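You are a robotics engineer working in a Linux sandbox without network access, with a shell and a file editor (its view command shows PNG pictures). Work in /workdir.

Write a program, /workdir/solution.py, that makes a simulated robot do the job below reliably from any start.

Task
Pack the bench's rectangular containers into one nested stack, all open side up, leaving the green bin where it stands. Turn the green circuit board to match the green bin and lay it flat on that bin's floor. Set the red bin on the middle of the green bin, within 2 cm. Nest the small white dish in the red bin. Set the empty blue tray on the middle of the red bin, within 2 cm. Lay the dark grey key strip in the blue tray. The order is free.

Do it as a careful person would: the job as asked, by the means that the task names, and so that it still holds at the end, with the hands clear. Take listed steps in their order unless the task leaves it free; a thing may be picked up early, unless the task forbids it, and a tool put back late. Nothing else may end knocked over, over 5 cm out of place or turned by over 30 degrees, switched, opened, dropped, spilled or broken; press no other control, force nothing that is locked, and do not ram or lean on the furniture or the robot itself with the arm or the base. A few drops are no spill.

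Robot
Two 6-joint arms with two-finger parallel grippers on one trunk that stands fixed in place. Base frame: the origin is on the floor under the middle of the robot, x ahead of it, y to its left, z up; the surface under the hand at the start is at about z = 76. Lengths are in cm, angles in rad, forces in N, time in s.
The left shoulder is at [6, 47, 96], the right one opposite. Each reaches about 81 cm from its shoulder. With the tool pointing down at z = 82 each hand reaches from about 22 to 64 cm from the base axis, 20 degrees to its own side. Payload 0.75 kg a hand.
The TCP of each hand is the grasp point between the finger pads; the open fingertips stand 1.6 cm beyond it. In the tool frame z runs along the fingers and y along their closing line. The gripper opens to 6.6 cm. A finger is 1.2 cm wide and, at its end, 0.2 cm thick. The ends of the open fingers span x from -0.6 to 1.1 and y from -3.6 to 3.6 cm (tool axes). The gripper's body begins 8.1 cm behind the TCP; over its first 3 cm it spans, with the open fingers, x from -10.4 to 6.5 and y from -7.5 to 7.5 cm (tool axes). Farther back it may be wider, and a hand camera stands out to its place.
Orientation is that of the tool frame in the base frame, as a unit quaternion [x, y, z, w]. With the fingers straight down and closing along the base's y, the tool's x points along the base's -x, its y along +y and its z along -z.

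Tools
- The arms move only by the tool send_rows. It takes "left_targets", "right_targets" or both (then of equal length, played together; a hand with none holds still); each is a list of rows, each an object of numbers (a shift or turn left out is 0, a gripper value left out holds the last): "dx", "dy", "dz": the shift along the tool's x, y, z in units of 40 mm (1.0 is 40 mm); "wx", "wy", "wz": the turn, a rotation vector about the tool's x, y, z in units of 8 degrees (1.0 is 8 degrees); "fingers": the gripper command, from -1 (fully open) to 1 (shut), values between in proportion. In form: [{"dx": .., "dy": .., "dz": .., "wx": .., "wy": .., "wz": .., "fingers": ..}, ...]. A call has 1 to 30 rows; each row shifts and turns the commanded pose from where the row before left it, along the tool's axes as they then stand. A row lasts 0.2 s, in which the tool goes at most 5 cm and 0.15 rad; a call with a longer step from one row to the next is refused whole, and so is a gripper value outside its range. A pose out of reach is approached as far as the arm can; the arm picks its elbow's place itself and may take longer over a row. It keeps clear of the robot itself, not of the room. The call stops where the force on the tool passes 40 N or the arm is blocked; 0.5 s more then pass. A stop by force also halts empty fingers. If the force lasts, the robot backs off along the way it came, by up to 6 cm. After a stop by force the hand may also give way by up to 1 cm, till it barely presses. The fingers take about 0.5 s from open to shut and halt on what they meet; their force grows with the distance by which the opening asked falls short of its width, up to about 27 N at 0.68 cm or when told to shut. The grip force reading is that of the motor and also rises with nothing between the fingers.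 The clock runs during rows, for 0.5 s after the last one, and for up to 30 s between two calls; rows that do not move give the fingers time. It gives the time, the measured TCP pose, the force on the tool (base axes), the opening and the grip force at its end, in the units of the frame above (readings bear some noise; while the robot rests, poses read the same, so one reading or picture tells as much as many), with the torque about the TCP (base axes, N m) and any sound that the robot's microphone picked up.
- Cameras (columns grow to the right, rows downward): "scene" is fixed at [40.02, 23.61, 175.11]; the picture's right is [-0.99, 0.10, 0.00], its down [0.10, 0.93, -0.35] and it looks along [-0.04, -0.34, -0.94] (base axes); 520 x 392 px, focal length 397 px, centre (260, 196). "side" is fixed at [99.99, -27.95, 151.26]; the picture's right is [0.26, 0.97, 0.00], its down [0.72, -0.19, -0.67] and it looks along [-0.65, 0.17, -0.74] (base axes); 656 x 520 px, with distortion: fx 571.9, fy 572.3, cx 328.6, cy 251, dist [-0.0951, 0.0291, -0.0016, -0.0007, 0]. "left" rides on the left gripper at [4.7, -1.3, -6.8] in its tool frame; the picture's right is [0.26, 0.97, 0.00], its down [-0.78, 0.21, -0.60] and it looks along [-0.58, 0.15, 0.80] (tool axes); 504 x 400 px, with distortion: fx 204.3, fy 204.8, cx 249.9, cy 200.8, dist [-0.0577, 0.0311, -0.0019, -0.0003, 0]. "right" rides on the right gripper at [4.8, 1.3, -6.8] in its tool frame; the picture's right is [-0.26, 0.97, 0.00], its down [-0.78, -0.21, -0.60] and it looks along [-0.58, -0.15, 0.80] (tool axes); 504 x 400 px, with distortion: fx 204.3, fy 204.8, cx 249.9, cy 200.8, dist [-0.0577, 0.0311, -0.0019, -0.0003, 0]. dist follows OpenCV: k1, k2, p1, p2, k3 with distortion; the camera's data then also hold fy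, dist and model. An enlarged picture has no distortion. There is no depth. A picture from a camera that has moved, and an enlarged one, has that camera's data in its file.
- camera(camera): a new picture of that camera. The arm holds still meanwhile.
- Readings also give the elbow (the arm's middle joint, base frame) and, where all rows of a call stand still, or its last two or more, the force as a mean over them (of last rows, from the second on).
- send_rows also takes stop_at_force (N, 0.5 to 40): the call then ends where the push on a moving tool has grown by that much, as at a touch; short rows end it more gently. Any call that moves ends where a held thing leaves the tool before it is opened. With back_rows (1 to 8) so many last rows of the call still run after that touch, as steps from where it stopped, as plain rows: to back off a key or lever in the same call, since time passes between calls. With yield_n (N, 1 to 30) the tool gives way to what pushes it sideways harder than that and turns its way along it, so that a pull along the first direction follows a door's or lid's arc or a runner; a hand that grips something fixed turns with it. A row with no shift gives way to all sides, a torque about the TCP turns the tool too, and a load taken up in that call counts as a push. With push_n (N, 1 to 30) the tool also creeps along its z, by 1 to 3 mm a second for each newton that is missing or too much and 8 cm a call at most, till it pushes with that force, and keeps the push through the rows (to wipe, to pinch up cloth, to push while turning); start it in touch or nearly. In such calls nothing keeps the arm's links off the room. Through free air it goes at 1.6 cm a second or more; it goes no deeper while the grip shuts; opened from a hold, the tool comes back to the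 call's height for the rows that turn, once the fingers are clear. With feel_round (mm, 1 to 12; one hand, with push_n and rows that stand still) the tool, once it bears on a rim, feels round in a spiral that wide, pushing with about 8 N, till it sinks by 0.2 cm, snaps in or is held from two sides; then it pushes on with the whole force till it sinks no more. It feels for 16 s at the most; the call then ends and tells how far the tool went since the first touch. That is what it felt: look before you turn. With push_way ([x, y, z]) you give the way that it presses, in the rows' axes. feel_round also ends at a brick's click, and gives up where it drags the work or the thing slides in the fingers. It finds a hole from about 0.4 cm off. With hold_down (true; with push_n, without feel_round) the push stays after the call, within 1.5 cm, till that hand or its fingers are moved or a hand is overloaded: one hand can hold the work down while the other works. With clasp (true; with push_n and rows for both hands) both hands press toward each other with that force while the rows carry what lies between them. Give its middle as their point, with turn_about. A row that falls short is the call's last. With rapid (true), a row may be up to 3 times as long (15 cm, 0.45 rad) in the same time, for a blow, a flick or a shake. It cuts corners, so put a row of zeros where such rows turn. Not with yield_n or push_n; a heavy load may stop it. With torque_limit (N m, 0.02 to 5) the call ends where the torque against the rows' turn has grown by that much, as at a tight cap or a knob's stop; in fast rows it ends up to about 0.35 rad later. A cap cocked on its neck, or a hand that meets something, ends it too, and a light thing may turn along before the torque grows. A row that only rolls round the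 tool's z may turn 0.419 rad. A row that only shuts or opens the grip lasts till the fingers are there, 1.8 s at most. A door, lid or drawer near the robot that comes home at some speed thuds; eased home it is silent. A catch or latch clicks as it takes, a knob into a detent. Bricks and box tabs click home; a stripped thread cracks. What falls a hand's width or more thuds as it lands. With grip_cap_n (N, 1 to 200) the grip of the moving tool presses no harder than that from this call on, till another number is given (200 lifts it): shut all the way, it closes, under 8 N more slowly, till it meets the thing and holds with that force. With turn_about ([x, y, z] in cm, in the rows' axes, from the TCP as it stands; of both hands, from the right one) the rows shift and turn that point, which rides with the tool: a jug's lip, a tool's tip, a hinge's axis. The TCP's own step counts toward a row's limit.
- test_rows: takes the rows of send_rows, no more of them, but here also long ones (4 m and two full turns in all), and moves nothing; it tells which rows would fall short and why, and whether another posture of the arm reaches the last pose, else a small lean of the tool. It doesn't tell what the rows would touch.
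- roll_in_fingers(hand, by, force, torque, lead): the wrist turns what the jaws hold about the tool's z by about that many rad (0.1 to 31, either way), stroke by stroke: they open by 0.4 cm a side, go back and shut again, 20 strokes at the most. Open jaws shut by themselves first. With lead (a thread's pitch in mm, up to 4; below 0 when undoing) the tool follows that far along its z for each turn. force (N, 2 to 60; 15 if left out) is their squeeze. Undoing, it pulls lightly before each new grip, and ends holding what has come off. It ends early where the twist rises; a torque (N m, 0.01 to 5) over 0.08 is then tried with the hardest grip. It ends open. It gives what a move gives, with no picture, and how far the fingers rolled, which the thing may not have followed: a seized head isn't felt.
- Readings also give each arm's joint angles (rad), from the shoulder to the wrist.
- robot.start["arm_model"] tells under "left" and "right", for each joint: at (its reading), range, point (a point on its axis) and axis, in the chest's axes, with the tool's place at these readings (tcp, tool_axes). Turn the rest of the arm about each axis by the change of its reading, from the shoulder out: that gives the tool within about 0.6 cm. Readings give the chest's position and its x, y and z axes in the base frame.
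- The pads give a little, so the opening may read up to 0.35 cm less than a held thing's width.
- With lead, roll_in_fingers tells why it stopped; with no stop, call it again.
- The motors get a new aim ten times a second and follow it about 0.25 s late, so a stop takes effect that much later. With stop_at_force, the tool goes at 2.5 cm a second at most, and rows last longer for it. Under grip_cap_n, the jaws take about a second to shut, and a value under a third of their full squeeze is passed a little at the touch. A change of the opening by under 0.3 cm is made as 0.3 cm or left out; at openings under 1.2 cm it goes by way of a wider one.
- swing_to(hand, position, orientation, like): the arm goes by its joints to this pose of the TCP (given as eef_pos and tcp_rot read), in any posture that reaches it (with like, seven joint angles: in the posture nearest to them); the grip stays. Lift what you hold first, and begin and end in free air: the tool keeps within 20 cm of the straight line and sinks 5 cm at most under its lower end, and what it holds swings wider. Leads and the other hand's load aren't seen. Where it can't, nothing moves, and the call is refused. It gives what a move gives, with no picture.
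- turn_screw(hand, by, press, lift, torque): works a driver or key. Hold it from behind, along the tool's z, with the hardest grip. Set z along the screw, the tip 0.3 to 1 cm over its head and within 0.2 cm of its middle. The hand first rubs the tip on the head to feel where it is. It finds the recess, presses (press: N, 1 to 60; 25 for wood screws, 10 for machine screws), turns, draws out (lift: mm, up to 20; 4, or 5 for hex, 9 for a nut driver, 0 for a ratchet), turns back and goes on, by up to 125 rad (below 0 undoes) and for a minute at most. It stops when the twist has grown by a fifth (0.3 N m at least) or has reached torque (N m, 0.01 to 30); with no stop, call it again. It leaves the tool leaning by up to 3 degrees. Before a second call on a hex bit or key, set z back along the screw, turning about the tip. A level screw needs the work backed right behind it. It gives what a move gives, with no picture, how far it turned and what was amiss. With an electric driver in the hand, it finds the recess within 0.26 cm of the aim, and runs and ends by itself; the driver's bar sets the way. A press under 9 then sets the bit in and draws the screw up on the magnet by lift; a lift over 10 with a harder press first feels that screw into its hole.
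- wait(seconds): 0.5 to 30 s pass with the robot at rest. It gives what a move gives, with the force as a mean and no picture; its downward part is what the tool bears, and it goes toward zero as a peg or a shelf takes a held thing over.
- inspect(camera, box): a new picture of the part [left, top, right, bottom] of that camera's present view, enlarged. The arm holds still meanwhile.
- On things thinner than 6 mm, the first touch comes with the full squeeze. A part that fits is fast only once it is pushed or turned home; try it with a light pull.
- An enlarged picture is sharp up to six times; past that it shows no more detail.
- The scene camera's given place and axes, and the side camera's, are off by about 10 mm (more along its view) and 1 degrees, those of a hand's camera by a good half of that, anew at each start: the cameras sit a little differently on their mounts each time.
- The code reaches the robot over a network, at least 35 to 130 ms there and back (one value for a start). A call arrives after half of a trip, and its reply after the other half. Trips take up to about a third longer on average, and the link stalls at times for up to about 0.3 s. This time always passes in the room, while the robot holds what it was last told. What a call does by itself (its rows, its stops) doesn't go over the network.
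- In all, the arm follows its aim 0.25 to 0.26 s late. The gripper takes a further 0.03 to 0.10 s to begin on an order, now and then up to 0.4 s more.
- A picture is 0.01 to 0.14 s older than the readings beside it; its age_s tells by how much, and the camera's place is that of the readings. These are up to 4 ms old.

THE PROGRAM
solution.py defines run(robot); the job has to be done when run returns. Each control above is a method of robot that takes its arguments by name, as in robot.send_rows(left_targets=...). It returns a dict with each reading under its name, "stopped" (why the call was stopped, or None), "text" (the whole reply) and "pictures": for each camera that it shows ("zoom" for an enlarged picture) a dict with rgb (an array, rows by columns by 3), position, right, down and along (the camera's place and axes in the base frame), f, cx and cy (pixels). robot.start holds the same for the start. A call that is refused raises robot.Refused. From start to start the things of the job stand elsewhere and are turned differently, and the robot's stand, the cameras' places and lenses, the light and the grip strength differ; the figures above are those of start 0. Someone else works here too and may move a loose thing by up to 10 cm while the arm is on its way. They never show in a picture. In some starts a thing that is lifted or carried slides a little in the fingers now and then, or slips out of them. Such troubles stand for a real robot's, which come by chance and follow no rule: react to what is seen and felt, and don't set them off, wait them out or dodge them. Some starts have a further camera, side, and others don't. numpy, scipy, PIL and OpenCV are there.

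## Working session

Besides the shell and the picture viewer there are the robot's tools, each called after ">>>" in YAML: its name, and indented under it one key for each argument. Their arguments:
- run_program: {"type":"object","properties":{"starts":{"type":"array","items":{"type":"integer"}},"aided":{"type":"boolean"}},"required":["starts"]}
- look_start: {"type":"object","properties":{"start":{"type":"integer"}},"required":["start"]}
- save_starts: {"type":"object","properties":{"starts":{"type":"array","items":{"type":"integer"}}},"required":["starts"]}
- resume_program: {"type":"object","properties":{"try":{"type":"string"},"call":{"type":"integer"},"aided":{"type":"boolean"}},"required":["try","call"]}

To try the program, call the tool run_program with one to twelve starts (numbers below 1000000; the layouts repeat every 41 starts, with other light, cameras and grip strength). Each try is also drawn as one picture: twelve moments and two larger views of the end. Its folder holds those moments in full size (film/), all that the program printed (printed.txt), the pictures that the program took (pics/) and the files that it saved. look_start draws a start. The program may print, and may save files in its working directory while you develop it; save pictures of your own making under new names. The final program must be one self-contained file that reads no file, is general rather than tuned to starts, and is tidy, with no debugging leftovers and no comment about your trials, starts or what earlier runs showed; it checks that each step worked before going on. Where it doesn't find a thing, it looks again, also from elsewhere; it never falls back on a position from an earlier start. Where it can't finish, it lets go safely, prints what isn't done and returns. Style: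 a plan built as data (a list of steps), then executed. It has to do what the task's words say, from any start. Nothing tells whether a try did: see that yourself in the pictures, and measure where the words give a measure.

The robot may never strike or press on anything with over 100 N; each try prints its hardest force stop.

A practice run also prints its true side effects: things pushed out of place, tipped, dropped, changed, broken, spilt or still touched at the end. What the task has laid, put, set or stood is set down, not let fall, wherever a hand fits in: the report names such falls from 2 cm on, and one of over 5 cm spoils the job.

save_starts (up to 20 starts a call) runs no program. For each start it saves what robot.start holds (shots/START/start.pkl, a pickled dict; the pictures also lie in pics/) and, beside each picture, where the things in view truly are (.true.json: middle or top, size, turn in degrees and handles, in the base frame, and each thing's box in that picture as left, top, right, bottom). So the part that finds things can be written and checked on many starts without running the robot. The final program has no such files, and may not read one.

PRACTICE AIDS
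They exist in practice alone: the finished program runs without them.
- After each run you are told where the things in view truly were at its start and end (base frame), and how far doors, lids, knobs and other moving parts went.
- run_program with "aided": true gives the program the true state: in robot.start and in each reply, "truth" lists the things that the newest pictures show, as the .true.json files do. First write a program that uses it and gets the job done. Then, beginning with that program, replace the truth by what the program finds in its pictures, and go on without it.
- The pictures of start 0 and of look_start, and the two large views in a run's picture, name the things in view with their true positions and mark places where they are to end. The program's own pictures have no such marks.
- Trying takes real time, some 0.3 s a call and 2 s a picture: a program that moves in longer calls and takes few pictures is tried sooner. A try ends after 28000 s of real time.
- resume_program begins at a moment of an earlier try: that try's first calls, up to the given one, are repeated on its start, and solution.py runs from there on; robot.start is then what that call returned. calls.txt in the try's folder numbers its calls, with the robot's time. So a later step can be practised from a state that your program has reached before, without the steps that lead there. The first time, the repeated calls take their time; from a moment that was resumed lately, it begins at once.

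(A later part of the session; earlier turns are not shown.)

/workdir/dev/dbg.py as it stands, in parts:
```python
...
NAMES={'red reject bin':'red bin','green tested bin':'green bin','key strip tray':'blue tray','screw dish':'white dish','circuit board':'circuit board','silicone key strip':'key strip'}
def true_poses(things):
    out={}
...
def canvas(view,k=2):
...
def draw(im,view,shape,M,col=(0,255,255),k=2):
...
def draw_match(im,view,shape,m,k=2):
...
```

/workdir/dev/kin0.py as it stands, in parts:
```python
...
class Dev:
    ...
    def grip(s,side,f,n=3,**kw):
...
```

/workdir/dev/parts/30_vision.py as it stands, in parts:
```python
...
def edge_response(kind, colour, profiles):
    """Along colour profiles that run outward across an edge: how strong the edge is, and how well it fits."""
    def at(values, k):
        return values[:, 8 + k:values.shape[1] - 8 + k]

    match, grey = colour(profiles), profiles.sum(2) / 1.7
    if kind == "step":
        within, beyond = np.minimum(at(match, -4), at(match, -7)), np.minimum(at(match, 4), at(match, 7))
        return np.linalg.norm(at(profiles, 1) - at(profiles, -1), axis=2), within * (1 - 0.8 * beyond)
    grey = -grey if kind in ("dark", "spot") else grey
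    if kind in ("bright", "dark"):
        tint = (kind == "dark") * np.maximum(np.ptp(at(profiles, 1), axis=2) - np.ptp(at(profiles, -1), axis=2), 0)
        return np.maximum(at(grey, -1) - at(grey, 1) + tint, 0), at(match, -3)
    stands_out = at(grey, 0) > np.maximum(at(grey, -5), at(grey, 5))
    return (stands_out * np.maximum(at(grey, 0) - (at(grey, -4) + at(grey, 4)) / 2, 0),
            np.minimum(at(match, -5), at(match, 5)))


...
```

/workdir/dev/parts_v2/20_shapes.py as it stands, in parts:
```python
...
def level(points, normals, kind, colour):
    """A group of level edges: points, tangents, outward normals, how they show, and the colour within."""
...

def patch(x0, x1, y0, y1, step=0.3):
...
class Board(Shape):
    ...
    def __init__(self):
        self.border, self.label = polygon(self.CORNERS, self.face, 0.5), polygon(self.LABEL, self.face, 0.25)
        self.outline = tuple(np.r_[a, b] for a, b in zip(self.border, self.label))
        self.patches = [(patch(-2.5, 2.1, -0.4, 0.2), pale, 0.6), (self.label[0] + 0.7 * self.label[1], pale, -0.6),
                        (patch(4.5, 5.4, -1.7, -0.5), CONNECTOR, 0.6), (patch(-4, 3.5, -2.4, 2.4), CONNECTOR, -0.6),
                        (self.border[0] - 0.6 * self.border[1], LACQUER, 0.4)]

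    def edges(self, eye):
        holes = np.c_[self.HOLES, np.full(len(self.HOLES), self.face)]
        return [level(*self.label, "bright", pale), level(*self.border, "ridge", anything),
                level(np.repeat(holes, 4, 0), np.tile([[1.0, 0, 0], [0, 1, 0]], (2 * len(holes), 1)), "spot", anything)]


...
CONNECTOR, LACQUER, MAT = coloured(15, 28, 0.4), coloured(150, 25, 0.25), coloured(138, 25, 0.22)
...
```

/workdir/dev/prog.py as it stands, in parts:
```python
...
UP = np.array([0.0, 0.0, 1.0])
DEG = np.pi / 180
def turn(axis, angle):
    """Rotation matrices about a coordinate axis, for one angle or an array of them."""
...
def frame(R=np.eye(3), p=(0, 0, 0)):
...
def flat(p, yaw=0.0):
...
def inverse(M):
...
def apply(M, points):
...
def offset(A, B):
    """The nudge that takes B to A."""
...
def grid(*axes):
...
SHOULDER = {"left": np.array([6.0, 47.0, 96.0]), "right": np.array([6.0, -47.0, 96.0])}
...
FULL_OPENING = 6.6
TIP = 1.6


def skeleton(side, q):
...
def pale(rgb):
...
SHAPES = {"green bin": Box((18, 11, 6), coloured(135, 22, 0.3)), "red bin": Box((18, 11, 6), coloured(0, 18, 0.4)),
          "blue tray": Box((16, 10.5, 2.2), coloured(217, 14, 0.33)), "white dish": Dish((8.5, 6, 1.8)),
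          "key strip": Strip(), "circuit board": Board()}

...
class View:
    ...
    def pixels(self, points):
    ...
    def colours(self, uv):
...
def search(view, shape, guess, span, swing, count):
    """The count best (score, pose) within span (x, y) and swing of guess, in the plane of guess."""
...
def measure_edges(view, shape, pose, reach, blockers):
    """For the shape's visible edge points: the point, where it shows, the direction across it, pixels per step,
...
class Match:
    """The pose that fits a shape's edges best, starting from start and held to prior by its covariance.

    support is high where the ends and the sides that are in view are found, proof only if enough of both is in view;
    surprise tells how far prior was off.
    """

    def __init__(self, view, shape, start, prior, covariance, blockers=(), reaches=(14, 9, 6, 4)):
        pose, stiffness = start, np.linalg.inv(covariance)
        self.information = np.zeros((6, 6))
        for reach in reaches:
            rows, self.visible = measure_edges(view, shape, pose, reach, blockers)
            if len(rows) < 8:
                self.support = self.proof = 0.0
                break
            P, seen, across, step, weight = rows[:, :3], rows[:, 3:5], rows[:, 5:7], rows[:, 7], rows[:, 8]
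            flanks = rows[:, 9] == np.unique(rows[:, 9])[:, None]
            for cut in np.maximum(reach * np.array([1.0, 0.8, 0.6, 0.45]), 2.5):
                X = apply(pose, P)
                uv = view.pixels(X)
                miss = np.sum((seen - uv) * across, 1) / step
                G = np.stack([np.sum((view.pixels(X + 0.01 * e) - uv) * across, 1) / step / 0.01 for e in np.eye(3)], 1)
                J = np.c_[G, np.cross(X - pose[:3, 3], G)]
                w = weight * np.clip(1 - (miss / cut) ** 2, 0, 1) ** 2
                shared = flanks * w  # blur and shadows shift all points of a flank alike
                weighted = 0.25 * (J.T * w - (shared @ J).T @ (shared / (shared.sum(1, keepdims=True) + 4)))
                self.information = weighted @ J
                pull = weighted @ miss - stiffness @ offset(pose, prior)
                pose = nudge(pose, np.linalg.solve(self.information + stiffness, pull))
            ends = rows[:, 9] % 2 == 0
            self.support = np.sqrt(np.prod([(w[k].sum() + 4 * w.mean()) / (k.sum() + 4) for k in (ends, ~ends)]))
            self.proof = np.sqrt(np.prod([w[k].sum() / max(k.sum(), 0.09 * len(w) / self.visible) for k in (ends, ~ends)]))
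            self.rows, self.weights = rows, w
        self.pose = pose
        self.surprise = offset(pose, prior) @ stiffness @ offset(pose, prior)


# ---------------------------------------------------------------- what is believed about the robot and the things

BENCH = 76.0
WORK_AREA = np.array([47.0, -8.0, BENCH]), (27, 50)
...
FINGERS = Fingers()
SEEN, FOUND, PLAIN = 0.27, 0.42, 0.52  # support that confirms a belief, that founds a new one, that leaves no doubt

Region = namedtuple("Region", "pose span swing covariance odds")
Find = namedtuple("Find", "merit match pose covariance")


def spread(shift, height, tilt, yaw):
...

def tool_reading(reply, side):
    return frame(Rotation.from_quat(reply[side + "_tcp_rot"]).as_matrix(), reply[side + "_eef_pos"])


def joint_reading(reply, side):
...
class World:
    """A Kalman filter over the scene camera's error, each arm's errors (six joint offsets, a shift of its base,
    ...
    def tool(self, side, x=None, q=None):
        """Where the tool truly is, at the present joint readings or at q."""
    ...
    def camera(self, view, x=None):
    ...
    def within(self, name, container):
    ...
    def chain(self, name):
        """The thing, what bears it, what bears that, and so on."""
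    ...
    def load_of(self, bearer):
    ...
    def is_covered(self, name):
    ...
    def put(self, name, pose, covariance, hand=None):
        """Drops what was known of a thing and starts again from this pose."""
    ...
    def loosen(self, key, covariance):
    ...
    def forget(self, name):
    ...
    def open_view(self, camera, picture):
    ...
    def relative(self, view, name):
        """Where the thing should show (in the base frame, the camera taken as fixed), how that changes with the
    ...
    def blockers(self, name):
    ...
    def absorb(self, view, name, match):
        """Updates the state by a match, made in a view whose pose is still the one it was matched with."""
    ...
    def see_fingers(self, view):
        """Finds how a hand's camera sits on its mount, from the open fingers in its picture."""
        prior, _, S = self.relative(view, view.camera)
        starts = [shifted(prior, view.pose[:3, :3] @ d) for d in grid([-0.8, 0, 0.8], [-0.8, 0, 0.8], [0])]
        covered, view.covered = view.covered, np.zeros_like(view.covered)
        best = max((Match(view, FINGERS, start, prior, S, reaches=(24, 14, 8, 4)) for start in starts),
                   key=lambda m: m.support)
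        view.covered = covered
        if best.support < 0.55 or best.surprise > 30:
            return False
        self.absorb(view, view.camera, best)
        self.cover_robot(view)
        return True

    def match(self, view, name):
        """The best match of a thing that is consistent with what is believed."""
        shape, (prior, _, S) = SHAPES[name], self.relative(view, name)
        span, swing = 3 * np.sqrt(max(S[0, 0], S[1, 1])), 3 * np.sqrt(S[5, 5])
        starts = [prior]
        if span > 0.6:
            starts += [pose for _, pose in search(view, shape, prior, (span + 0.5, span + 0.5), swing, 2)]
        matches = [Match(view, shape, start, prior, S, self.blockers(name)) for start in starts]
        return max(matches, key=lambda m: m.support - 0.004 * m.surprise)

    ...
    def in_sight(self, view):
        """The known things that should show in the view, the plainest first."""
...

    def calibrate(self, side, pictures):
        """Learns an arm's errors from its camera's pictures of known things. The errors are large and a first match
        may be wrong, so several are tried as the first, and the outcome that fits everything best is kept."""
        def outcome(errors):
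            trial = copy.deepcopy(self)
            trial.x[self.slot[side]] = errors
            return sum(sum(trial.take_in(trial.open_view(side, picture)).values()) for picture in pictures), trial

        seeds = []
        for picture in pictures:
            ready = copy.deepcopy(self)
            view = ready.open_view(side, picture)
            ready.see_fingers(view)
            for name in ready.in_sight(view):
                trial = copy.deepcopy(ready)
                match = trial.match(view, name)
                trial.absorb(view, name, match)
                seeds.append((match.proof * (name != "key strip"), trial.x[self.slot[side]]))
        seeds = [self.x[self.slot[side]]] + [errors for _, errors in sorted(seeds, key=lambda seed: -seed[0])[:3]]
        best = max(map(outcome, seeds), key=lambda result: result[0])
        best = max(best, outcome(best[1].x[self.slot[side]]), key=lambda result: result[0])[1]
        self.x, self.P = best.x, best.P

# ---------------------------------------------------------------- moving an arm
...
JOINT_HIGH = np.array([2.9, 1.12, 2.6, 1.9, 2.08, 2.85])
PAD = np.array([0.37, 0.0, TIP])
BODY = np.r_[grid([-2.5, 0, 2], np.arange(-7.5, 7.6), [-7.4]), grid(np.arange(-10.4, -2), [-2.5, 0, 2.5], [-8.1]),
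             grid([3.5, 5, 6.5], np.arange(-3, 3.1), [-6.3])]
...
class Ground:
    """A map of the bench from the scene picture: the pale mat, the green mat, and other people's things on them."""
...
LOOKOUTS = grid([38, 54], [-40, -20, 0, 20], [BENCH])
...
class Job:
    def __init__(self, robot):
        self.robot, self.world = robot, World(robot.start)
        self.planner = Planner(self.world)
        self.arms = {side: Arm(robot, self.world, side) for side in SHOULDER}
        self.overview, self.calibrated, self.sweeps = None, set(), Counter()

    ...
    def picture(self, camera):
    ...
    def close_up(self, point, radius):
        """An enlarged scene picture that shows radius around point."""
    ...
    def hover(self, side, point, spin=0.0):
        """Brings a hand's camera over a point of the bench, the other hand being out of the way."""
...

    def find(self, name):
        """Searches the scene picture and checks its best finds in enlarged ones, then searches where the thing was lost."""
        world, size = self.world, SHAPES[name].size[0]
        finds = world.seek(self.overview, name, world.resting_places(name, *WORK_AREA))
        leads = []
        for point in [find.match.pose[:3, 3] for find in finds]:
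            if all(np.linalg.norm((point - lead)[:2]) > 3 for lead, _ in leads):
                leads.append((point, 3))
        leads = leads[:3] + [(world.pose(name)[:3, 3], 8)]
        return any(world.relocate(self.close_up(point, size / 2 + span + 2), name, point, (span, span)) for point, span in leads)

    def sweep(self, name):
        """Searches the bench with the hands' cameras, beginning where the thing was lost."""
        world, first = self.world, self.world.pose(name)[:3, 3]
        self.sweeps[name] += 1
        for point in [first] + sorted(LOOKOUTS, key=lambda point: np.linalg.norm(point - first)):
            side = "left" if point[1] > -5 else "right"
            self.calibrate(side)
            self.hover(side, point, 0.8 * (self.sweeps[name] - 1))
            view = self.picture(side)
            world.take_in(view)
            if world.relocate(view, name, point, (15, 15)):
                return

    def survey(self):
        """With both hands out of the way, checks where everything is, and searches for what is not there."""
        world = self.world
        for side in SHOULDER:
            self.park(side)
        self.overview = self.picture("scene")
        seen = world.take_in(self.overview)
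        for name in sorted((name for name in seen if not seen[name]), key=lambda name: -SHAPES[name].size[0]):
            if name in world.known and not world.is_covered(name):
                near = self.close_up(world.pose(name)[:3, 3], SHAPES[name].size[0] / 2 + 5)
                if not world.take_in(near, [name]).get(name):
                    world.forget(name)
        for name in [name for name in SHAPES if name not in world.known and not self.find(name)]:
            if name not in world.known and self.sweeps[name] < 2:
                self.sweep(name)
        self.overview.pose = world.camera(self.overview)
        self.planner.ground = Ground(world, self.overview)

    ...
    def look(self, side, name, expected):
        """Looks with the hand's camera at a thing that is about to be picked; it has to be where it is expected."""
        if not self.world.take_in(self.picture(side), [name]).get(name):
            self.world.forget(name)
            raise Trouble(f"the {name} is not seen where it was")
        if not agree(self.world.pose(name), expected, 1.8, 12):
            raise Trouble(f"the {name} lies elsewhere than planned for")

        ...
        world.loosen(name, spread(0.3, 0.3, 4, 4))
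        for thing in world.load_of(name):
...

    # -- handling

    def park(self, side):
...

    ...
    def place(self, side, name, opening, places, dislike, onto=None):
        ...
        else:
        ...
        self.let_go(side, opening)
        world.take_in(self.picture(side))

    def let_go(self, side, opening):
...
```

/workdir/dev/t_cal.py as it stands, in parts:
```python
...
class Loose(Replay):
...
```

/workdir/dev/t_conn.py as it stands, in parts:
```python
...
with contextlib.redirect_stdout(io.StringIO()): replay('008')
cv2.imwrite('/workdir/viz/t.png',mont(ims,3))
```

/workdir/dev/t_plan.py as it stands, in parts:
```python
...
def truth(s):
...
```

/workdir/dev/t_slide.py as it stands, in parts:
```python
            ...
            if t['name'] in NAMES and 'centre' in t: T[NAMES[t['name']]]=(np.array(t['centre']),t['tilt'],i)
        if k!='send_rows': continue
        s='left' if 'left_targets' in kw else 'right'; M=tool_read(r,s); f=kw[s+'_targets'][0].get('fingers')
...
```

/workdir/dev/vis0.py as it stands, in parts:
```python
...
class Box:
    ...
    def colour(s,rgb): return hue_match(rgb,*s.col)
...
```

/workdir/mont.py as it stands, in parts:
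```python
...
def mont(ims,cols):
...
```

```bash
cd /workdir/dev; python - <<'EOF'
def sub(path, old, new):
    s=open(path).read(); assert s.count(old)==1, (path, old, s.count(old))
    open(path,'w').write(s.replace(old,new))
W='parts/40_world.py'; J='parts/70_job.py'
sub(W,'''SEEN, FOUND, PLAIN = 0.27, 0.42, 0.52  # support that confirms a belief, that founds a new one, that leaves no doubt

Region = namedtuple("Region", "pose span swing covariance odds")
Find = namedtuple("Find", "merit match pose covariance")
''','''SEEN, PLAIN = 0.27, 0.52  # support that confirms a belief, and that leaves no doubt

# A guess at a thing's pose, a region around one, and what a search made of that; odds count as evidence.
Guess = namedtuple("Guess", "pose covariance odds")
Region = namedtuple("Region", "guess span")
Find = namedtuple("Find", "merit guess point")
''')
s=open(W).read()
a=s.index('    def match(self, view, name):'); b=s.index('    def calibrate(')
s=s[:a]+'''    def match(self, view, name, around=True):
        """The best match of a thing that is consistent with what is believed; around says to search its leeway."""
        shape, (prior, _, S) = SHAPES[name], self.relative(view, name)
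        span, swing = 3 * np.sqrt(max(S[0, 0], S[1, 1])), 3 * np.sqrt(S[5, 5])
        starts = [prior]
        if around and span > 0.6:
            starts += [pose for _, pose in search(view, shape, prior, (span + 0.5, span + 0.5), swing, 2)]
        matches = [Match(view, shape, start, prior, S, self.blockers(name)) for start in starts]
        return max(matches, key=lambda m: m.support - 0.004 * m.surprise)

    def share_shown(self, view, name):
        view.pose = self.camera(view)
        return measure_edges(view, SHAPES[name], self.pose(name), 2, self.blockers(name))[1]

    def confirm(self, views, name, around=True):
        """Updates the beliefs by a thing's matches in those views that should show it, and returns the matches."""
        matches = []
        for view in views:
            if self.share_shown(view, name) > 0.12:
                matches.append(self.match(view, name, around))
                if matches[-1].support > SEEN:
                    self.absorb(view, name, matches[-1])
        return matches

    def try_out(self, views, name, guess, hand=None):
        """The evidence for a guess, the world as it would be with it, and its matches."""
        trial = copy.deepcopy(self)
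        trial.put(name, guess.pose, guess.covariance, hand)
        matches = trial.confirm(views, name, around=False)
        return evidence(matches, strict=not hand) + guess.odds, trial, matches

    def adopt(self, other):
        vars(self).update(vars(other))

    def resting_places(self, name, middle, span):
        """Where near middle a thing may lie level: on the bench, on a container's floor or on its free rim."""
        shape = SHAPES[name]
        sunk = 0.5 * (middle[1] > -15 and isinstance(shape, Board))
        regions = [Region(Guess(flat([*middle[:2], BENCH - sunk]), spread(2, 0.25 + 0.3 * sunk, 1, 5), 0), span)]
        for other in self.standing:
            below, M = SHAPES[other], self.pose(other)
            covered = any(SHAPES[top].size[0] > below.size[0] - 3 and SHAPES[top].wall and name not in self.chain(top)
                          for top in self.load_of(other))
            near = np.all(np.abs(M[:2, 3] - middle[:2]) < np.add(span, 10))
            if below.wall and near and not covered and name not in self.chain(other):
                heights = [(below.size[2], -0.03)] + [(below.floor, 0.03)] * bool(np.all(shape.size[:2] < below.size[:2] - 1))
                regions += [Region(Guess(M @ flat(z * UP), spread(2, 0.25, 1, 5), odds), below.size[:2] / 2) for z, odds in heights]
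        return regions

    def leaning_places(self, name):
        """How a thing may lie aslant near where it was lost."""
        middle = self.pose(name)[:3, 3]
        point = [*middle[:2], (BENCH + 2 + middle[2]) / 2]
        slopes = [np.eye(3)] + [turn(2, way) @ turn(1, 24 * DEG) for way in np.arange(6) * 60 * DEG]
        return [Region(Guess(frame(R, point), spread(2, 3, 10, 8), -0.12), (7, 7)) for R in slopes]

    def seek(self, view, name, regions):
        """The finds of a thing in these regions, the best first, whatever was believed of it."""
        shape, trial, finds = SHAPES[name], copy.deepcopy(self), []
        view.pose = self.camera(view)
        for guess, span in regions:
            for score, pose in search(view, shape, guess.pose, span, np.pi, 5 if max(span) > 20 else 2):
                if shape.period == np.pi and pose[:3, 0] @ self.pose(name)[:3, 0] < 0:
                    pose = pose @ frame(turn(2, np.pi))
                trial.put(name, pose, guess.covariance)
                match = trial.match(view, name, around=False)
                finds.append(Find(evidence([match], strict=True) + 0.5 * score + guess.odds, guess._replace(pose=pose),
                                  match.pose[:3, 3]))
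        return sorted(finds, key=lambda find: -find.merit)

    def best_elsewhere(self, views, name, regions):
        """The best outcome of trying each view's best finds in all the views."""
        outcomes = [self.try_out(views[i:] + views[:i], name, find.guess)
                    for i, view in enumerate(views) for find in self.seek(view, name, regions)[:3]]
        return max(outcomes, key=lambda outcome: outcome[0])

    def locate(self, view, name, regions):
        """Searches the view for a lost thing, and tells whether it was found."""
        weight, trial, _ = self.best_elsewhere([view], name, regions)
        if weight > CONVINCING:
            self.adopt(trial)
        return weight > CONVINCING

    def follow(self, views, name):
        """Confirms a standing thing, unless the views make it clear that it has been moved."""
        before = copy.deepcopy(self)
        matches = self.confirm(views, name)
        if max((match.proof for match in matches), default=1) < PLAIN:
            weight, trial, rivals = before.best_elsewhere(views, name, before.resting_places(name, before.pose(name)[:3, 3], (12, 12)))
            if weight > CONVINCING + max(evidence(matches) + 0.03, 0):
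                self.adopt(trial)
                return rivals
        return matches

    def follow_held(self, views, name):
        """Finds how a held thing sits now: it may have slid or swivelled between the pads, and its load in it."""
        hand = self.bearer[name]
        pads = self.tool(hand) @ frame(p=PAD - 0.6 * UP)
        lever = np.eye(6)
        lever[:3, 3:] = np.cross((inverse(pads) @ self.pose(name))[:3, 3], np.eye(3))
        play = lever @ np.diag([0.3, 0.2, 0.35, 2.5 * DEG, 4 * DEG, 2.5 * DEG]) ** 2 @ lever.T + spread(0.1, 0.1, 0, 0)
        for thing in self.load_of(name):
            self.loosen(thing, spread(0.8, 0, 0, 5))
        guesses = [Guess(pads @ frame(turn(1, swivel * DEG), slide * UP) @ inverse(pads) @ self.pose(name), play,
                         -0.04 * slide - 0.003 * abs(swivel)) for slide, swivel in grid([0, 0.9], [0, -9, 9, -19, 19])]
        _, trial, matches = max((self.try_out(views, name, guess, hand) for guess in guesses), key=lambda outcome: outcome[0])
        if any(match.support > SEEN for match in matches):
            self.adopt(trial)
        return matches

    def take_in(self, views, watch=()):
        """Updates the beliefs by all that these views of one moment show, and gives the support of each thing that
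        should show. The things in watch are searched for nearby if they do not show plainly where they were."""
        for view in views:
            if view.camera in SHOULDER and self.opening[view.camera] > FULL_OPENING - 0.1:
                self.see_fingers(view)
        plainness = {name: max(self.share_shown(view, name) for view in views) * SHAPES[name].size[1] for name in self.known}
        seen = {}
        for name in sorted(plainness, key=lambda name: (self.bearer[name] not in SHOULDER, -plainness[name])):
            check = self.follow_held if self.bearer[name] in SHOULDER else self.follow if name in watch else self.confirm
            for match in check(views, name):
                seen[name] = max(seen.get(name, 0), match.support * (match.support > SEEN))
        return seen

'''+s[b:]
s=s.replace('''def tool_reading(''','''def evidence(matches, strict=False):
    """What these matches say for a belief (or, below zero, against it): the more is in view, the more they count."""
    return sum(match.visible * ((match.proof if strict else match.support) - 0.3) - 0.002 * min(match.surprise, 30)
               for match in matches)


def tool_reading(''')
s=s.replace("SEEN, PLAIN = 0.27, 0.52  # support that confirms a belief, and that leaves no doubt\n","SEEN, PLAIN = 0.27, 0.52  # support that confirms a belief, and that leaves no doubt\nCONVINCING = 0.12  # evidence that founds a new belief\n")
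s=s.replace("trial.take_in(trial.open_view(side, picture))","trial.take_in([trial.open_view(side, picture)])")
s=s.replace('''            for name in ready.in_sight(view):
                trial = copy.deepcopy(ready)
                match = trial.match(view, name)
                trial.absorb(view, name, match)
                seeds.append((match.proof * (name != "key strip"), trial.x[self.slot[side]]))
''','''            for name in ready.known:
                trial = copy.deepcopy(ready)
                matches = trial.confirm([view], name)
                seeds.append((evidence(matches, strict=True) * SHAPES[name].size[1], trial.x[self.slot[side]]))
''')
s=s.replace('''        best = max(best, outcome(best[1].x[self.slot[side]]), key=lambda result: result[0])[1]
        self.x, self.P = best.x, best.P
''','''        self.adopt(max(best, outcome(best[1].x[self.slot[side]]), key=lambda result: result[0])[1])
''')
open(W,'w').write(s)
sub('parts/30_vision.py','''        self.surprise = offset(pose, prior) @ stiffness @ offset(pose, prior)
''','''        self.surprise = offset(pose, prior) @ stiffness @ offset(pose, prior)
        if self.surprise > 30:
            self.support = self.proof = 0.0
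''')
sub('parts/30_vision.py',"surprise tells how far prior was off.","surprise tells how far prior was off, and a match that is too surprising has neither.")
sub(W,"if best.support < 0.55 or best.surprise > 30:","if best.support < 0.55:")
sub('parts/60_planner.py',"PAD = np.array([0.37, 0.0, TIP])\n","")
sub('parts/10_geometry.py',"TIP = 1.6\n","TIP = 1.6\nPAD = np.array([0.37, 0.0, TIP])  # the middle of the fingertips, in the tool frame\n")
s=open(J).read()
a=s.index('    def find(self'); b=s.index('    def calibrate(')
s=s[:a]+'''    def find(self, name):
        """Searches the scene picture and checks its best finds in enlarged ones, then searches where the thing was lost."""
        world, size = self.world, SHAPES[name].size[0]
        leads = []
        for find in world.seek(self.overview, name, world.resting_places(name, *WORK_AREA)):
            if all(np.linalg.norm((find.point - lead)[:2]) > 3 for lead, _ in leads):
                leads.append((find.point, 3))
        for point, span in leads[:3] + [(world.pose(name)[:3, 3], 10)]:
            view = self.close_up(point, size / 2 + span + 2)
            if world.locate(view, name, world.resting_places(name, point, (span, span))):
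                return True
        return world.locate(view, name, world.leaning_places(name))

    def sweep(self, name):
        """Searches the bench with the hands' cameras, beginning where the thing was lost."""
        world, first = self.world, self.world.pose(name)[:3, 3]
        for point in [first] + sorted(LOOKOUTS, key=lambda point: np.linalg.norm(point - first)):
            side = "left" if point[1] > -5 else "right"
            self.calibrate(side)
            self.hover(side, point, 0.8 * self.vain_sweeps[name])
            view = self.picture(side)
            world.take_in([view])
            if (world.locate(view, name, world.resting_places(name, point, (15, 15)))
                    or point is first and world.locate(view, name, world.leaning_places(name))):
                return
        self.vain_sweeps[name] += 1

    def survey(self):
        """With both hands out of the way, checks where everything is, and searches for what is not there."""
        world = self.world
        for side in SHOULDER:
            self.park(side)
        self.overview = self.picture("scene")
        seen = world.take_in([self.overview])
        for name in sorted((name for name in seen if not seen[name]), key=lambda name: -SHAPES[name].size[0]):
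            if name in world.known and not world.is_covered(name):
                near = self.close_up(world.pose(name)[:3, 3], SHAPES[name].size[0] / 2 + 5)
                if not world.take_in([near], [name]).get(name):
                    world.forget(name)
        for name in [name for name in SHAPES if name not in world.known and not self.find(name)]:
            if name not in world.known and self.vain_sweeps[name] < 2:
                self.sweep(name)
        self.overview.pose = world.camera(self.overview)
        self.planner.ground = Ground(world, self.overview)

'''+s[b:]
s=s.replace("self.overview, self.calibrated, self.sweeps","self.overview, self.calibrated, self.vain_sweeps")
s=s.replace("self.world.take_in(self.picture(side), [name])","self.world.take_in([self.picture(side)], [name])")
s=s.replace("        world.take_in(self.picture(side))\n","        world.take_in([self.picture(side)])\n")
a=s.index('        world = self.world\n        world.loosen(name'); b=s.index('    # -- handling')
s=s[:a]+'''        views = [self.picture(side), self.close_up(self.world.pose(name)[:3, 3], 16 if onto else 12)]
        support = self.world.take_in(views, [onto]).get(name)
        print("   held", offset(self.world.within(name, side), inverse(self.grip.tool)), self.world.opening[side], support)
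        return support != 0

'''+s[b:]
open(J,'w').write(s)
EOF
./build.sh; python -c "import prog"
cat > spy.py <<'EOF'
"""Development wrapper: logs what the program sees and does."""
from dbg import *
import prog, os, time, copy
def tilt_of(M): return np.arccos(np.clip(M[2,2],-1,1))
def short(n): return n.split()[0][:5]
STATE={'notes':[],'depth':0}
class Spy:
    def __init__(s,robot): s._r=robot; s.start=robot.start; s.Refused=robot.Refused; s.n=0; s.log=[('start',{},robot.start)]; s.truth=true_poses(robot.start.get('truth',[])); s.snaps=[]; STATE['robot']=s
    def __getattr__(s,k):
        f=getattr(s._r,k)
        def call(**kw):
            r=f(**kw); s.n+=1; s.log.append((k,kw,r)); s.last=r
            if r.get('stopped'): print(f'[{s.n}] STOP',r['stopped'])
            if r.get('truth'): s.truth.update(true_poses(r['truth']))
            return r
        return call
def note(t): STATE['notes'].append(t)
def ms(M): return '/'.join(f"v{m.visible:.1f}s{m.support:.2f}"+(f"m{m.surprise:.0f}" if m.surprise>6 else '') for m in M)
def flush(w,views):
    n=STATE['robot'].n
    print(f'[{n}] {"+".join(v.camera[0] for v in views)}:',' | '.join(STATE['notes'])); STATE['notes']=[]
    for view in views:
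        view.pose=w.camera(view); im=canvas(view)
        for name in w.known: draw(im,view,SHAPES[name],w.pose(name))
        cv2.imwrite(f'v{n:03d}_{view.camera}.jpg',im)
def install():
    W=prog.World; O={k:getattr(W,k) for k in 'take_in confirm follow follow_held locate best_elsewhere see_fingers calibrate seek'.split()}
    def nested(f,*a,**k):
        STATE['depth']+=1
        try: return f(*a,**k)
        finally: STATE['depth']-=1
    def checker(k):
        def f(w,views,name,*a,**kw):
            if STATE['depth']!=1: return O[k](w,views,name,*a,**kw)
            old=w.pose(name); M=nested(O[k],w,views,name,*a,**kw); d=offset(w.pose(name),old); dd=np.linalg.norm(d[:3]); da=np.linalg.norm(d[3:])/DEG
            if M: note(f"{short(name)} {ms(M)}"+(f" d{dd:.1f},{da:.0f}" if dd>.3 or da>4 else '')+(' MOVED' if k=='follow' and dd>1 else ' SLID' if k=='follow_held' and (dd>.8 or da>7) else ''))
            return M
        return f
    def best_elsewhere(w,views,name,regions):
        t=time.process_time(); e,trial,M=O['best_elsewhere'](w,views,name,regions); P=trial.pose(name)
        note(f"<{short(name)} {len(regions)}r {time.process_time()-t:.0f}s E{e:.2f} {ms(M)} @{P[0,3]:.1f},{P[1,3]:.1f},{P[2,3]:.1f} t{tilt_of(P)/DEG:.0f}>"); return e,trial,M
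    def seek(w,view,name,regions):
        F=O['seek'](w,view,name,regions)
        if STATE['depth']==0: print(f'[{STATE["robot"].n}] seek',short(name),', '.join(f'M{f.merit:.2f}@{f.point}' for f in F[:3]))
        return F
    def locate(w,view,name,regions):
        STATE['depth']+=2; r=O['locate'](w,view,name,regions); STATE['depth']-=2; note('found' if r else 'not found'); flush(w,[view]); return r
    def see_fingers(w,view):
        r=O['see_fingers'](w,view)
        if not r and STATE['depth']==1: note('NOFINGERS')
        return r
    def take_in(w,views,watch=()):
        if STATE['depth']: return O['take_in'](w,views,watch)
        STATE['robot'].snaps.append((STATE['robot'].n,[v.camera for v in views],dict(copy.deepcopy(w).__dict__),list(watch)))
        r=nested(O['take_in'],w,views,watch); flush(w,views); return r
    def calibrate(w,side,pictures):
        t=time.process_time(); STATE['depth']+=2; O['calibrate'](w,side,pictures); STATE['depth']-=2
        c=copy.deepcopy(w)
        for p in pictures: c.take_in([c.open_view(side,p)])
        print('calibrated',side,'%.0fs'%(time.process_time()-t),w.x[w.slot[side]][:6]/DEG,w.x[w.slot[side]][6:9])
    W.confirm,W.follow,W.follow_held=map(checker,('confirm','follow','follow_held'))
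    W.take_in,W.best_elsewhere,W.locate,W.see_fingers,W.calibrate,W.seek=take_in,best_elsewhere,locate,see_fingers,calibrate,seek
def save(spy):
    pickle.dump(spy.log,open('log.pkl','wb')); pickle.dump(spy.snaps,open('snaps.pkl','wb'))
EOF
cat > t_snapcase.py <<'EOF'
"""Re-runs take_in on stored states: python t_snapcase.py RUN call [call...] (call = the last picture's number)."""
from spy import *
import glob
def load(run):
    d=sorted(glob.glob(f'/workdir/runs/{run}'))[0]; L=pickle.load(open(d+'/log.pkl','rb'))
    if os.path.exists(d+'/snaps.pkl'): return L,pickle.load(open(d+'/snaps.pkl','rb'))
    S=pickle.load(open(f'/tmp/snaps/{run}.pkl','rb')); out=[]
    for i,c,w,watch in S:
        if out and out[-1][0]==i-1 and L[i][0]=='inspect' and out[-1][1][0]!='scene': out[-1]=(i,out[-1][1]+[c],out[-1][2],watch[1:])
        else: out.append((i,[c],w,watch))
    return L,out
def world(d):
    w=prog.World.__new__(prog.World); w.__dict__.update(copy.deepcopy(d)); return w
def views(L,w,i,cams):
    V=[]
    for j,c in zip(range(i-len(cams)+1,i+1),cams):
        P=L[j][2]['pictures']; V.append(w.open_view(c,P.get('zoom') or P[c]))
    return V
class Stub: n=0; snaps=[]
if __name__=='__main__':
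    os.makedirs('/tmp/replay',exist_ok=True); os.chdir('/tmp/replay'); install(); STATE['robot']=Stub
    L,S=load(sys.argv[1]); calls=list(map(int,sys.argv[2:]))
    for i,cams,d,watch in S:
        if i in calls or not calls and watch is not None and (len(cams)>1 or watch):
            w=world(d); Stub.n=i; t=time.process_time(); w.take_in(views(L,w,i,cams),watch)
            for n in w.known:
                if w.bearer[n] in SHOULDER:
                    T=[t for e in L[:i+1] for t in (e[2].get('truth') or []) if NAMES.get(t['name'])==n and 'centre' in t][-1]
                    c=apply(w.pose(n),np.array([0,0,SHAPES[n].size[2]/2])); print('     held',short(n),'est-true',c-T['centre'],'tilt %.0f/%d'%(tilt_of(w.pose(n))/DEG,T['tilt']),'%.1fs'%(time.process_time()-t))
EOF
export OMP_NUM_THREADS=1 OPENBLAS_NUM_THREADS=1
python t_snapcase.py 013_start18 92 95 181 184; python t_snapcase.py 013_start16 134 137;  python t_snapcase.py 013_start13 51 54; python t_snapcase.py 013_start20 116 119
```

```text
[92] r+s: white v0.4s0.84/v0.5s0.83 | red v0.3s0.35 | key v0.4s0.88
     held white est-true [ 0.22 -0.36  0.03] tilt 0/0 0.6s
[95] r+s: white v0.5s0.52/v0.3s0.81 d1.3,2 SLID | red v0.3s0.90/v0.8s0.54 | green v0.4s0.72 | circu v0.4s0.55 | key v0.3s0.39/v0.4s0.84
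     held white est-true [ 0.11 -0.38 -0.01] tilt 3/4 0.6s
[181] r+s: red v0.8s0.53 d0.5,4 | white v0.5s0.48/v0.6s0.67 d0.3,1 | green v0.3s0.85 | circu v0.2s0.70
     held red est-true [ 0.23 -0.61  0.2 ] tilt 3/0 0.6s
[184] r+s: red v0.8s0.61 d0.3,2 | blue v0.7s0.65 | <green 2r 1s E-0.05 v0.2s0.00 @55.6,-23.9,76.0 t0> | green v0.5s0.15 | white v0.5s0.51/v0.6s0.65 | key v1.0s0.52
     held red est-true [ 0.26 -0.43  0.11] tilt 2/2 2.0s
[134] r+s: red v0.8s0.70 | white v0.6s0.78/v0.7s0.64 | green v0.2s0.85 | circu v0.4s0.79
     held red est-true [-0.29  0.54  0.13] tilt 0/0 0.7s
[137] r+s: red v0.8s0.56 d0.3,0 | <green 2r 2s E-0.05 v0.2s0.00 @54.3,-30.0,76.0 t0> | green v0.6s0.27 | blue v0.3s0.82 | white v0.6s0.73m7/v0.4s0.75 d1.9,3 | key v0.4s0.67
     held red est-true [-0.29  0.64  0.19] tilt 1/1 2.6s
[51] r+s: circu v0.6s0.64 | blue v0.4s0.69 | green v0.3s0.60
     held circu est-true [-0.41 -0.14 -0.16] tilt 0/0 0.6s
[54] r+s: circu v0.6s0.69/v0.6s0.55 | green v0.4s0.25/v0.7s0.56 | blue v0.6s0.69 | red v0.2s0.63 | key v0.6s0.60 | white v0.1s0.80
     held circu est-true [-0.47 -0.09 -0.07] tilt 1/1 1.0s
[116] r+s: key v0.6s0.79 | green v0.5s0.43/v0.6s0.69 | blue v0.5s0.62/v0.3s0.29 | circu v0.2s0.41/v0.9s0.67
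     held key est-true [0.22 1.02 0.01] tilt 0/1 0.6s
[119] r+s: key v0.6s0.64 | green v0.1s0.59/v0.6s0.69 | circu v0.9s0.68 | <blue 2r 1s E0.24 v0.3s0.82/v0.4s0.71 @57.1,0.0,76.0 t0> | blue v0.3s0.82/v0.4s0.71
     held key est-true [0.24 1.01 0.04] tilt 0/0 2.0s
```

```bash
cd /workdir/dev; cat > t_glare.py <<'EOF'
from t_snapcase import *
L,S=load('013_start18')
d=[s for s in S if s[0]<=175][-1][2]; w=world(d); w.q=world(S[-1][2]).q
T=flat([54.5+.2,-19.8-.4,76.4],-179*DEG)
ims=[]
for i in (254,255,258):
    P=L[i][2]['pictures']; v=w.open_view('scene',P.get('zoom') or P['scene'])
    w2=copy.deepcopy(w); w2.put('circuit board',T,spread(.5,.2,1,3)); m=w2.match(v,'circuit board')
    R=w.resting_places('circuit board',T[:3,3],(3,3))
    print(i,m.support,m.proof,m.visible,[(round(s,2),p[:3,3]) for s,p in search(v,SHAPES['circuit board'],m.pose,(.3,.3),.02,1)])
    print([ (round(f.merit,2),f.point) for f in w.seek(v,'circuit board',R)[:4]])
    xs,ys=np.arange(-10,10,.03),np.arange(-5,5,.03)
    uv=v.pixels(apply(m.pose,grid(ys,xs,[.52])[:,[1,0,2]])).reshape(len(ys),len(xs),2); rgb=v.colours(uv)
    ims.append(np.hstack([rgb[...,::-1],np.dstack([pale(rgb),LACQUER(rgb),CONNECTOR(rgb)])*255]))
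cv2.imwrite('/workdir/viz/t.png',np.vstack(ims).clip(0,255).astype(np.uint8))
EOF
python t_glare.py
```

```text
254 0.26933483429836746 0.27078128377330024 0.9640718562874252 [(np.float32(0.91), array([ 54.69, -20.13,  76.39]))]
[(np.float64(0.44), array([ 54.69, -20.11,  76.41])), (np.float64(0.42), array([ 54.7 , -20.24,  75.98])), (np.float64(0.37), array([ 53.45, -26.62,  82.07])), (np.float64(0.34), array([ 55.09, -27.15,  82.08]))]
255 0.6200641318252884 0.6205101273165476 0.9640718562874252 [(np.float32(0.95), array([ 54.7 , -20.1 ,  76.33]))]
[(np.float64(0.79), array([ 54.7 , -20.11,  76.32])), (np.float64(0.78), array([ 54.7 , -20.2 ,  75.98])), (np.float64(0.33), array([ 55.89, -27.16,  82.1 ])), (np.float64(0.3), array([ 61.51, -27.79,  76.5 ]))]
258 0.49683944733277435 0.4977924154557194 0.9640718562874252 [(np.float32(0.89), array([ 54.68, -20.09,  76.37]))]
[(np.float64(0.64), array([ 54.68, -20.08,  76.38])), (np.float64(0.63), array([ 54.69, -20.18,  76.01])), (np.float64(0.32), array([ 55.64, -27.1 ,  82.09])), (np.float64(0.31), array([ 53.38, -26.42,  82.07]))]
```

View /workdir/viz/t.png

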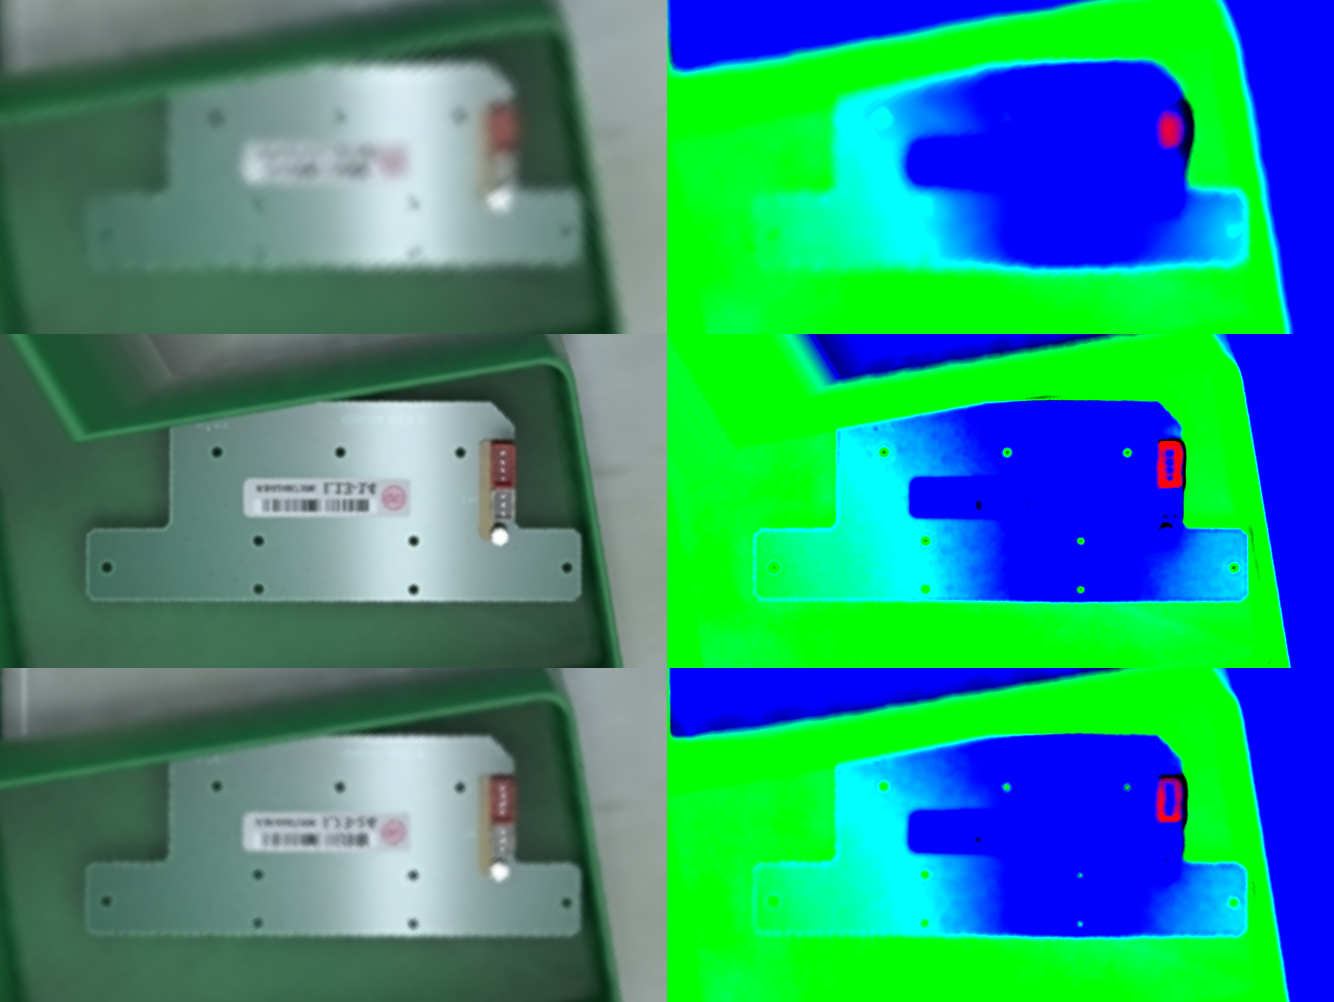

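```bash
cd /workdir/dev; python - <<'EOF'
def sub(path, old, new):
    s=open(path).read(); assert s.count(old)==1, (path, old, s.count(old))
    open(path,'w').write(s.replace(old,new))
S='parts/20_shapes.py'; V='parts/30_vision.py'
sub(S,"""(patch(4.5, 5.4, -1.7, -0.5), CONNECTOR, 0.6), (patch(-4, 3.5, -2.4, 2.4), CONNECTOR, -0.6),
""","""(patch(4.5, 5.4, -1.7, -0.5), CONNECTOR, 0.6), (patch(-4, 3.5, -2.4, 2.4), CONNECTOR, -0.6),
                        (grid([2.8, 5, 7.2], [-3.6, 1.8], [0]), CONNECTOR, -0.9),
""")
sub(S,'level(*self.border, "ridge", anything)','level(*self.border, "trim", LACQUER)')
sub(V,'''    match, grey = colour(profiles), profiles.sum(2) / 1.7
''','''    if kind == "trim":  # a bright line, which merges with a bright ground
        strength = np.maximum(edge_response("ridge", anything, profiles)[0], np.prod(edge_response("step", colour, profiles), 0))
        return strength, 1
    match, grey = colour(profiles), profiles.sum(2) / 1.7
''')
EOF
./build.sh
cat > t_first.py <<'EOF'
from t_cal import *
O=prog.World.best_elsewhere; K=prog.World.seek
def be(w,views,name,regions):
    r=O(w,views,name,regions); out.append(f'{short(name)} {r[0]:.2f}'); return r
def seek(w,view,name,regions):
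    F=K(w,view,name,regions)
    if max(regions[0].span)>20:
        T=truth[name][:3,3]; good=[f.merit for f in F if np.linalg.norm((f.point-T)[:2])<4.5]; bad=[f.merit for f in F if np.linalg.norm((f.point-T)[:2])>4.5]
        out.append('(%+.2f)'%(max(good,default=-9)-max(bad,default=0)))
    return F
prog.World.best_elsewhere=be; prog.World.seek=seek
for d in sys.argv[1:]:
    R=Loose(d); out=[]; truth=true_poses(R.start['truth'])
    try: prog.Job(R).survey()
    except Exception as e: out.append(repr(e))
    print(d,' '.join(out),flush=True)
EOF
export OMP_NUM_THREADS=1 OPENBLAS_NUM_THREADS=1
(python t_first.py $(cd ../runs; ls -d 013_*) > /tmp/c1.txt 2>&1 & python t_first.py $(cd ../runs; ls -d 012_* 011_start1 011_start14 011_start35) > /tmp/c2.txt 2>&1; wait); cat /tmp/c1.txt /tmp/c2.txt; python t_snapcase.py 013_start18 45 47 | cut -c1-200
```

```text
013_start12 (+0.54) green 0.21 (+0.66) red 0.29 (+1.03) blue 0.45 (+0.26) white 0.56 (+0.61) key 0.62 (+0.43) circu 0.50
013_start13 (+0.55) green 0.23 (+0.87) red 0.42 (+1.06) blue 0.44 (+0.44) white 0.55 (+0.46) key 0.38 (+0.58) circu 0.51
013_start15 (+1.11) green 0.36 (+0.91) red 0.48 (+0.98) blue 0.44 (+0.22) white 0.57 (+0.72) key 0.49 (+0.64) circu 0.51
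013_start16 (+0.76) green 0.40 (+0.68) red 0.42 (+1.09) blue 0.49 (+0.30) white 0.57 (+0.59) key 0.59 (+0.55) circu 0.49
013_start17 (+0.67) green 0.33 (+0.64) red 0.41 (+1.14) blue 0.34 (+0.35) white 0.58 (+0.50) key 0.50 (+0.69) circu 0.54
013_start18 (+0.55) green 0.20 (+0.96) red 0.32 (+1.16) blue 0.44 (+0.41) white 0.57 (+0.88) key 0.57 (+0.73) circu 0.51
013_start19 (+0.64) green 0.29 (+0.56) red 0.17 (+1.07) blue 0.23 (+0.20) white 0.56 (+0.52) key 0.46 (+0.54) circu 0.52
013_start20 (+1.12) green 0.48 (+1.10) red 0.31 (+1.19) blue 0.21 (+0.20) white 0.59 (+0.30) key 0.31 (+0.07) circu 0.00 circu 0.03 circu 0.03 circu 0.00 circu -0.12 KeyError('right')
013_start6 (+0.52) green 0.19 (+1.10) red 0.31 (+1.26) blue 0.36 (+0.63) white 0.49 (+0.88) key 0.58 (+0.69) circu 0.54
013_start8 (+1.06) green 0.48 (+0.99) red 0.30 (+0.97) blue 0.39 (+0.68) white 0.59 (+0.61) key 0.42 (+0.43) circu 0.50
011_start1 (+0.52) green 0.32 (+1.07) red 0.31 (+1.02) blue 0.26 (+0.51) white 0.58 (+0.37) key 0.30 (+1.00) circu 0.53
011_start14 (+0.42) green 0.16 (+0.77) red 0.31 (+0.87) blue 0.36 (+0.67) white 0.57 (+0.86) key 0.59 (+0.66) circu 0.49
011_start35 (+0.83) green 0.29 (+0.81) red 0.27 (+1.17) blue 0.27 (+0.44) white 0.47 (+0.95) key 0.47 (+0.71) circu 0.55
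012_start10 (+0.86) green 0.41 (+0.92) red 0.56 (+0.91) blue 0.37 (+0.24) white 0.57 (+0.35) key 0.29 (+0.27) circu 0.49
012_start11 (+1.27) green 0.41 (+0.90) red 0.56 (+0.66) blue 0.46 (+0.58) white 0.60 (+0.45) key 0.41 (+0.29) circu 0.42
012_start22 (+1.13) green 0.30 (+0.90) red 0.34 (+1.06) blue 0.25 (+0.29) white 0.57 (+0.53) key 0.54 (+0.63) circu 0.52
012_start29 (+0.57) green 0.26 (+0.90) red 0.42 (+1.10) blue 0.45 (+0.47) white 0.57 (+0.54) key 0.44 (+0.71) circu 0.52
012_start7 (+0.38) green 0.26 (+0.56) red 0.34 (+0.85) blue 0.31 (+0.29) white 0.58 (+0.37) key 0.52 (+0.43) circu 0.51
012_start9 (+0.83) green 0.20 (+0.63) red 0.25 (+0.99) blue 0.27 (+0.32) white 0.48 (+0.65) key 0.53 (+0.46) circu 0.50
[45] r: blue v1.0s0.69 | circu v1.0s0.77 | green v0.5s0.43 | key v0.7s0.66
[47] r: circu v0.8s0.79 | blue v0.4s0.43 | green v0.1s0.47 | key v0.3s0.49
```

```bash
cd /workdir/dev; grep -m12 "circu" ../runs/013_start20/debug.txt | head -4 | cut -c1-250; cat > t_weak.py <<'EOF'
from t_snapcase import *
ims=[]
for spec in sys.argv[1:]:
    run,i,key=spec.split(':'); i=int(i); name=[n for n in SHAPES if n.startswith(key)][0]
    L=pickle.load(open(f'/workdir/runs/{run}/log.pkl','rb')); w=prog.World(L[0][2]); 
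    for e in L[:i]:
        if e[0]=='send_rows':
            for s in SHOULDER: w.q[s]=joint_reading(e[2],s)
    P=L[i][2]['pictures']; v=w.open_view('scene',P.get('zoom') or P['scene'])
    T=true_poses(L[0][2]['truth'])[name]
    e,trial,M=w.best_elsewhere([v],name,w.resting_places(name,T[:3,3],(4,4))); m=M[0]
    v.pose=w.camera(v); im=canvas(v); draw_match(im,v,SHAPES[name],m); cv2.putText(im,f'{spec} {e:.2f}',(5,30),0,1,(0,255,255),2); ims.append(cv2.resize(im,(756,570),interpolation=cv2.INTER_AREA))
cv2.imwrite('/workdir/viz/t.png',mont(ims,2))
EOF
python t_weak.py 011_start14:4:green 013_start19:5:red 013_start20:6:blue 013_start20:10:circ
```

```text
[8] scene: <circu 8r 8s M1.07 p0.21 v0.6 @68.2,-19.3,75.5 t0, M1.06 p0.25 v0.6 @68.3,-20.7,75.5 t0>
[9] scene: <circu 5r 3s M0.90 p0.11 v0.8 @68.2,-19.1,76.0 t0, M0.86 p0.07 v0.8 @68.0,-20.9,76.0 t0> | <circu 7r 3s M0.87 p0.13 v0.9 @67.7,-18.5,77.9 t27, M0.86 p0.16 v0.8 @68.3,-20.8,75.2 t29>
[10] scene: <circu 1r 0s M1.49 p0.77 v1.0 @49.7,25.8,75.3 t0, M0.68 p0.12 v1.0 @47.9,26.1,75.5 t0> | RELOCATED circu
[14] left: circu v1.0 s0.53 m0 d0.05 | blue v0.5 s0.62 m0 d0.04 | green v0.2 s0.59 m0 d0.04
```

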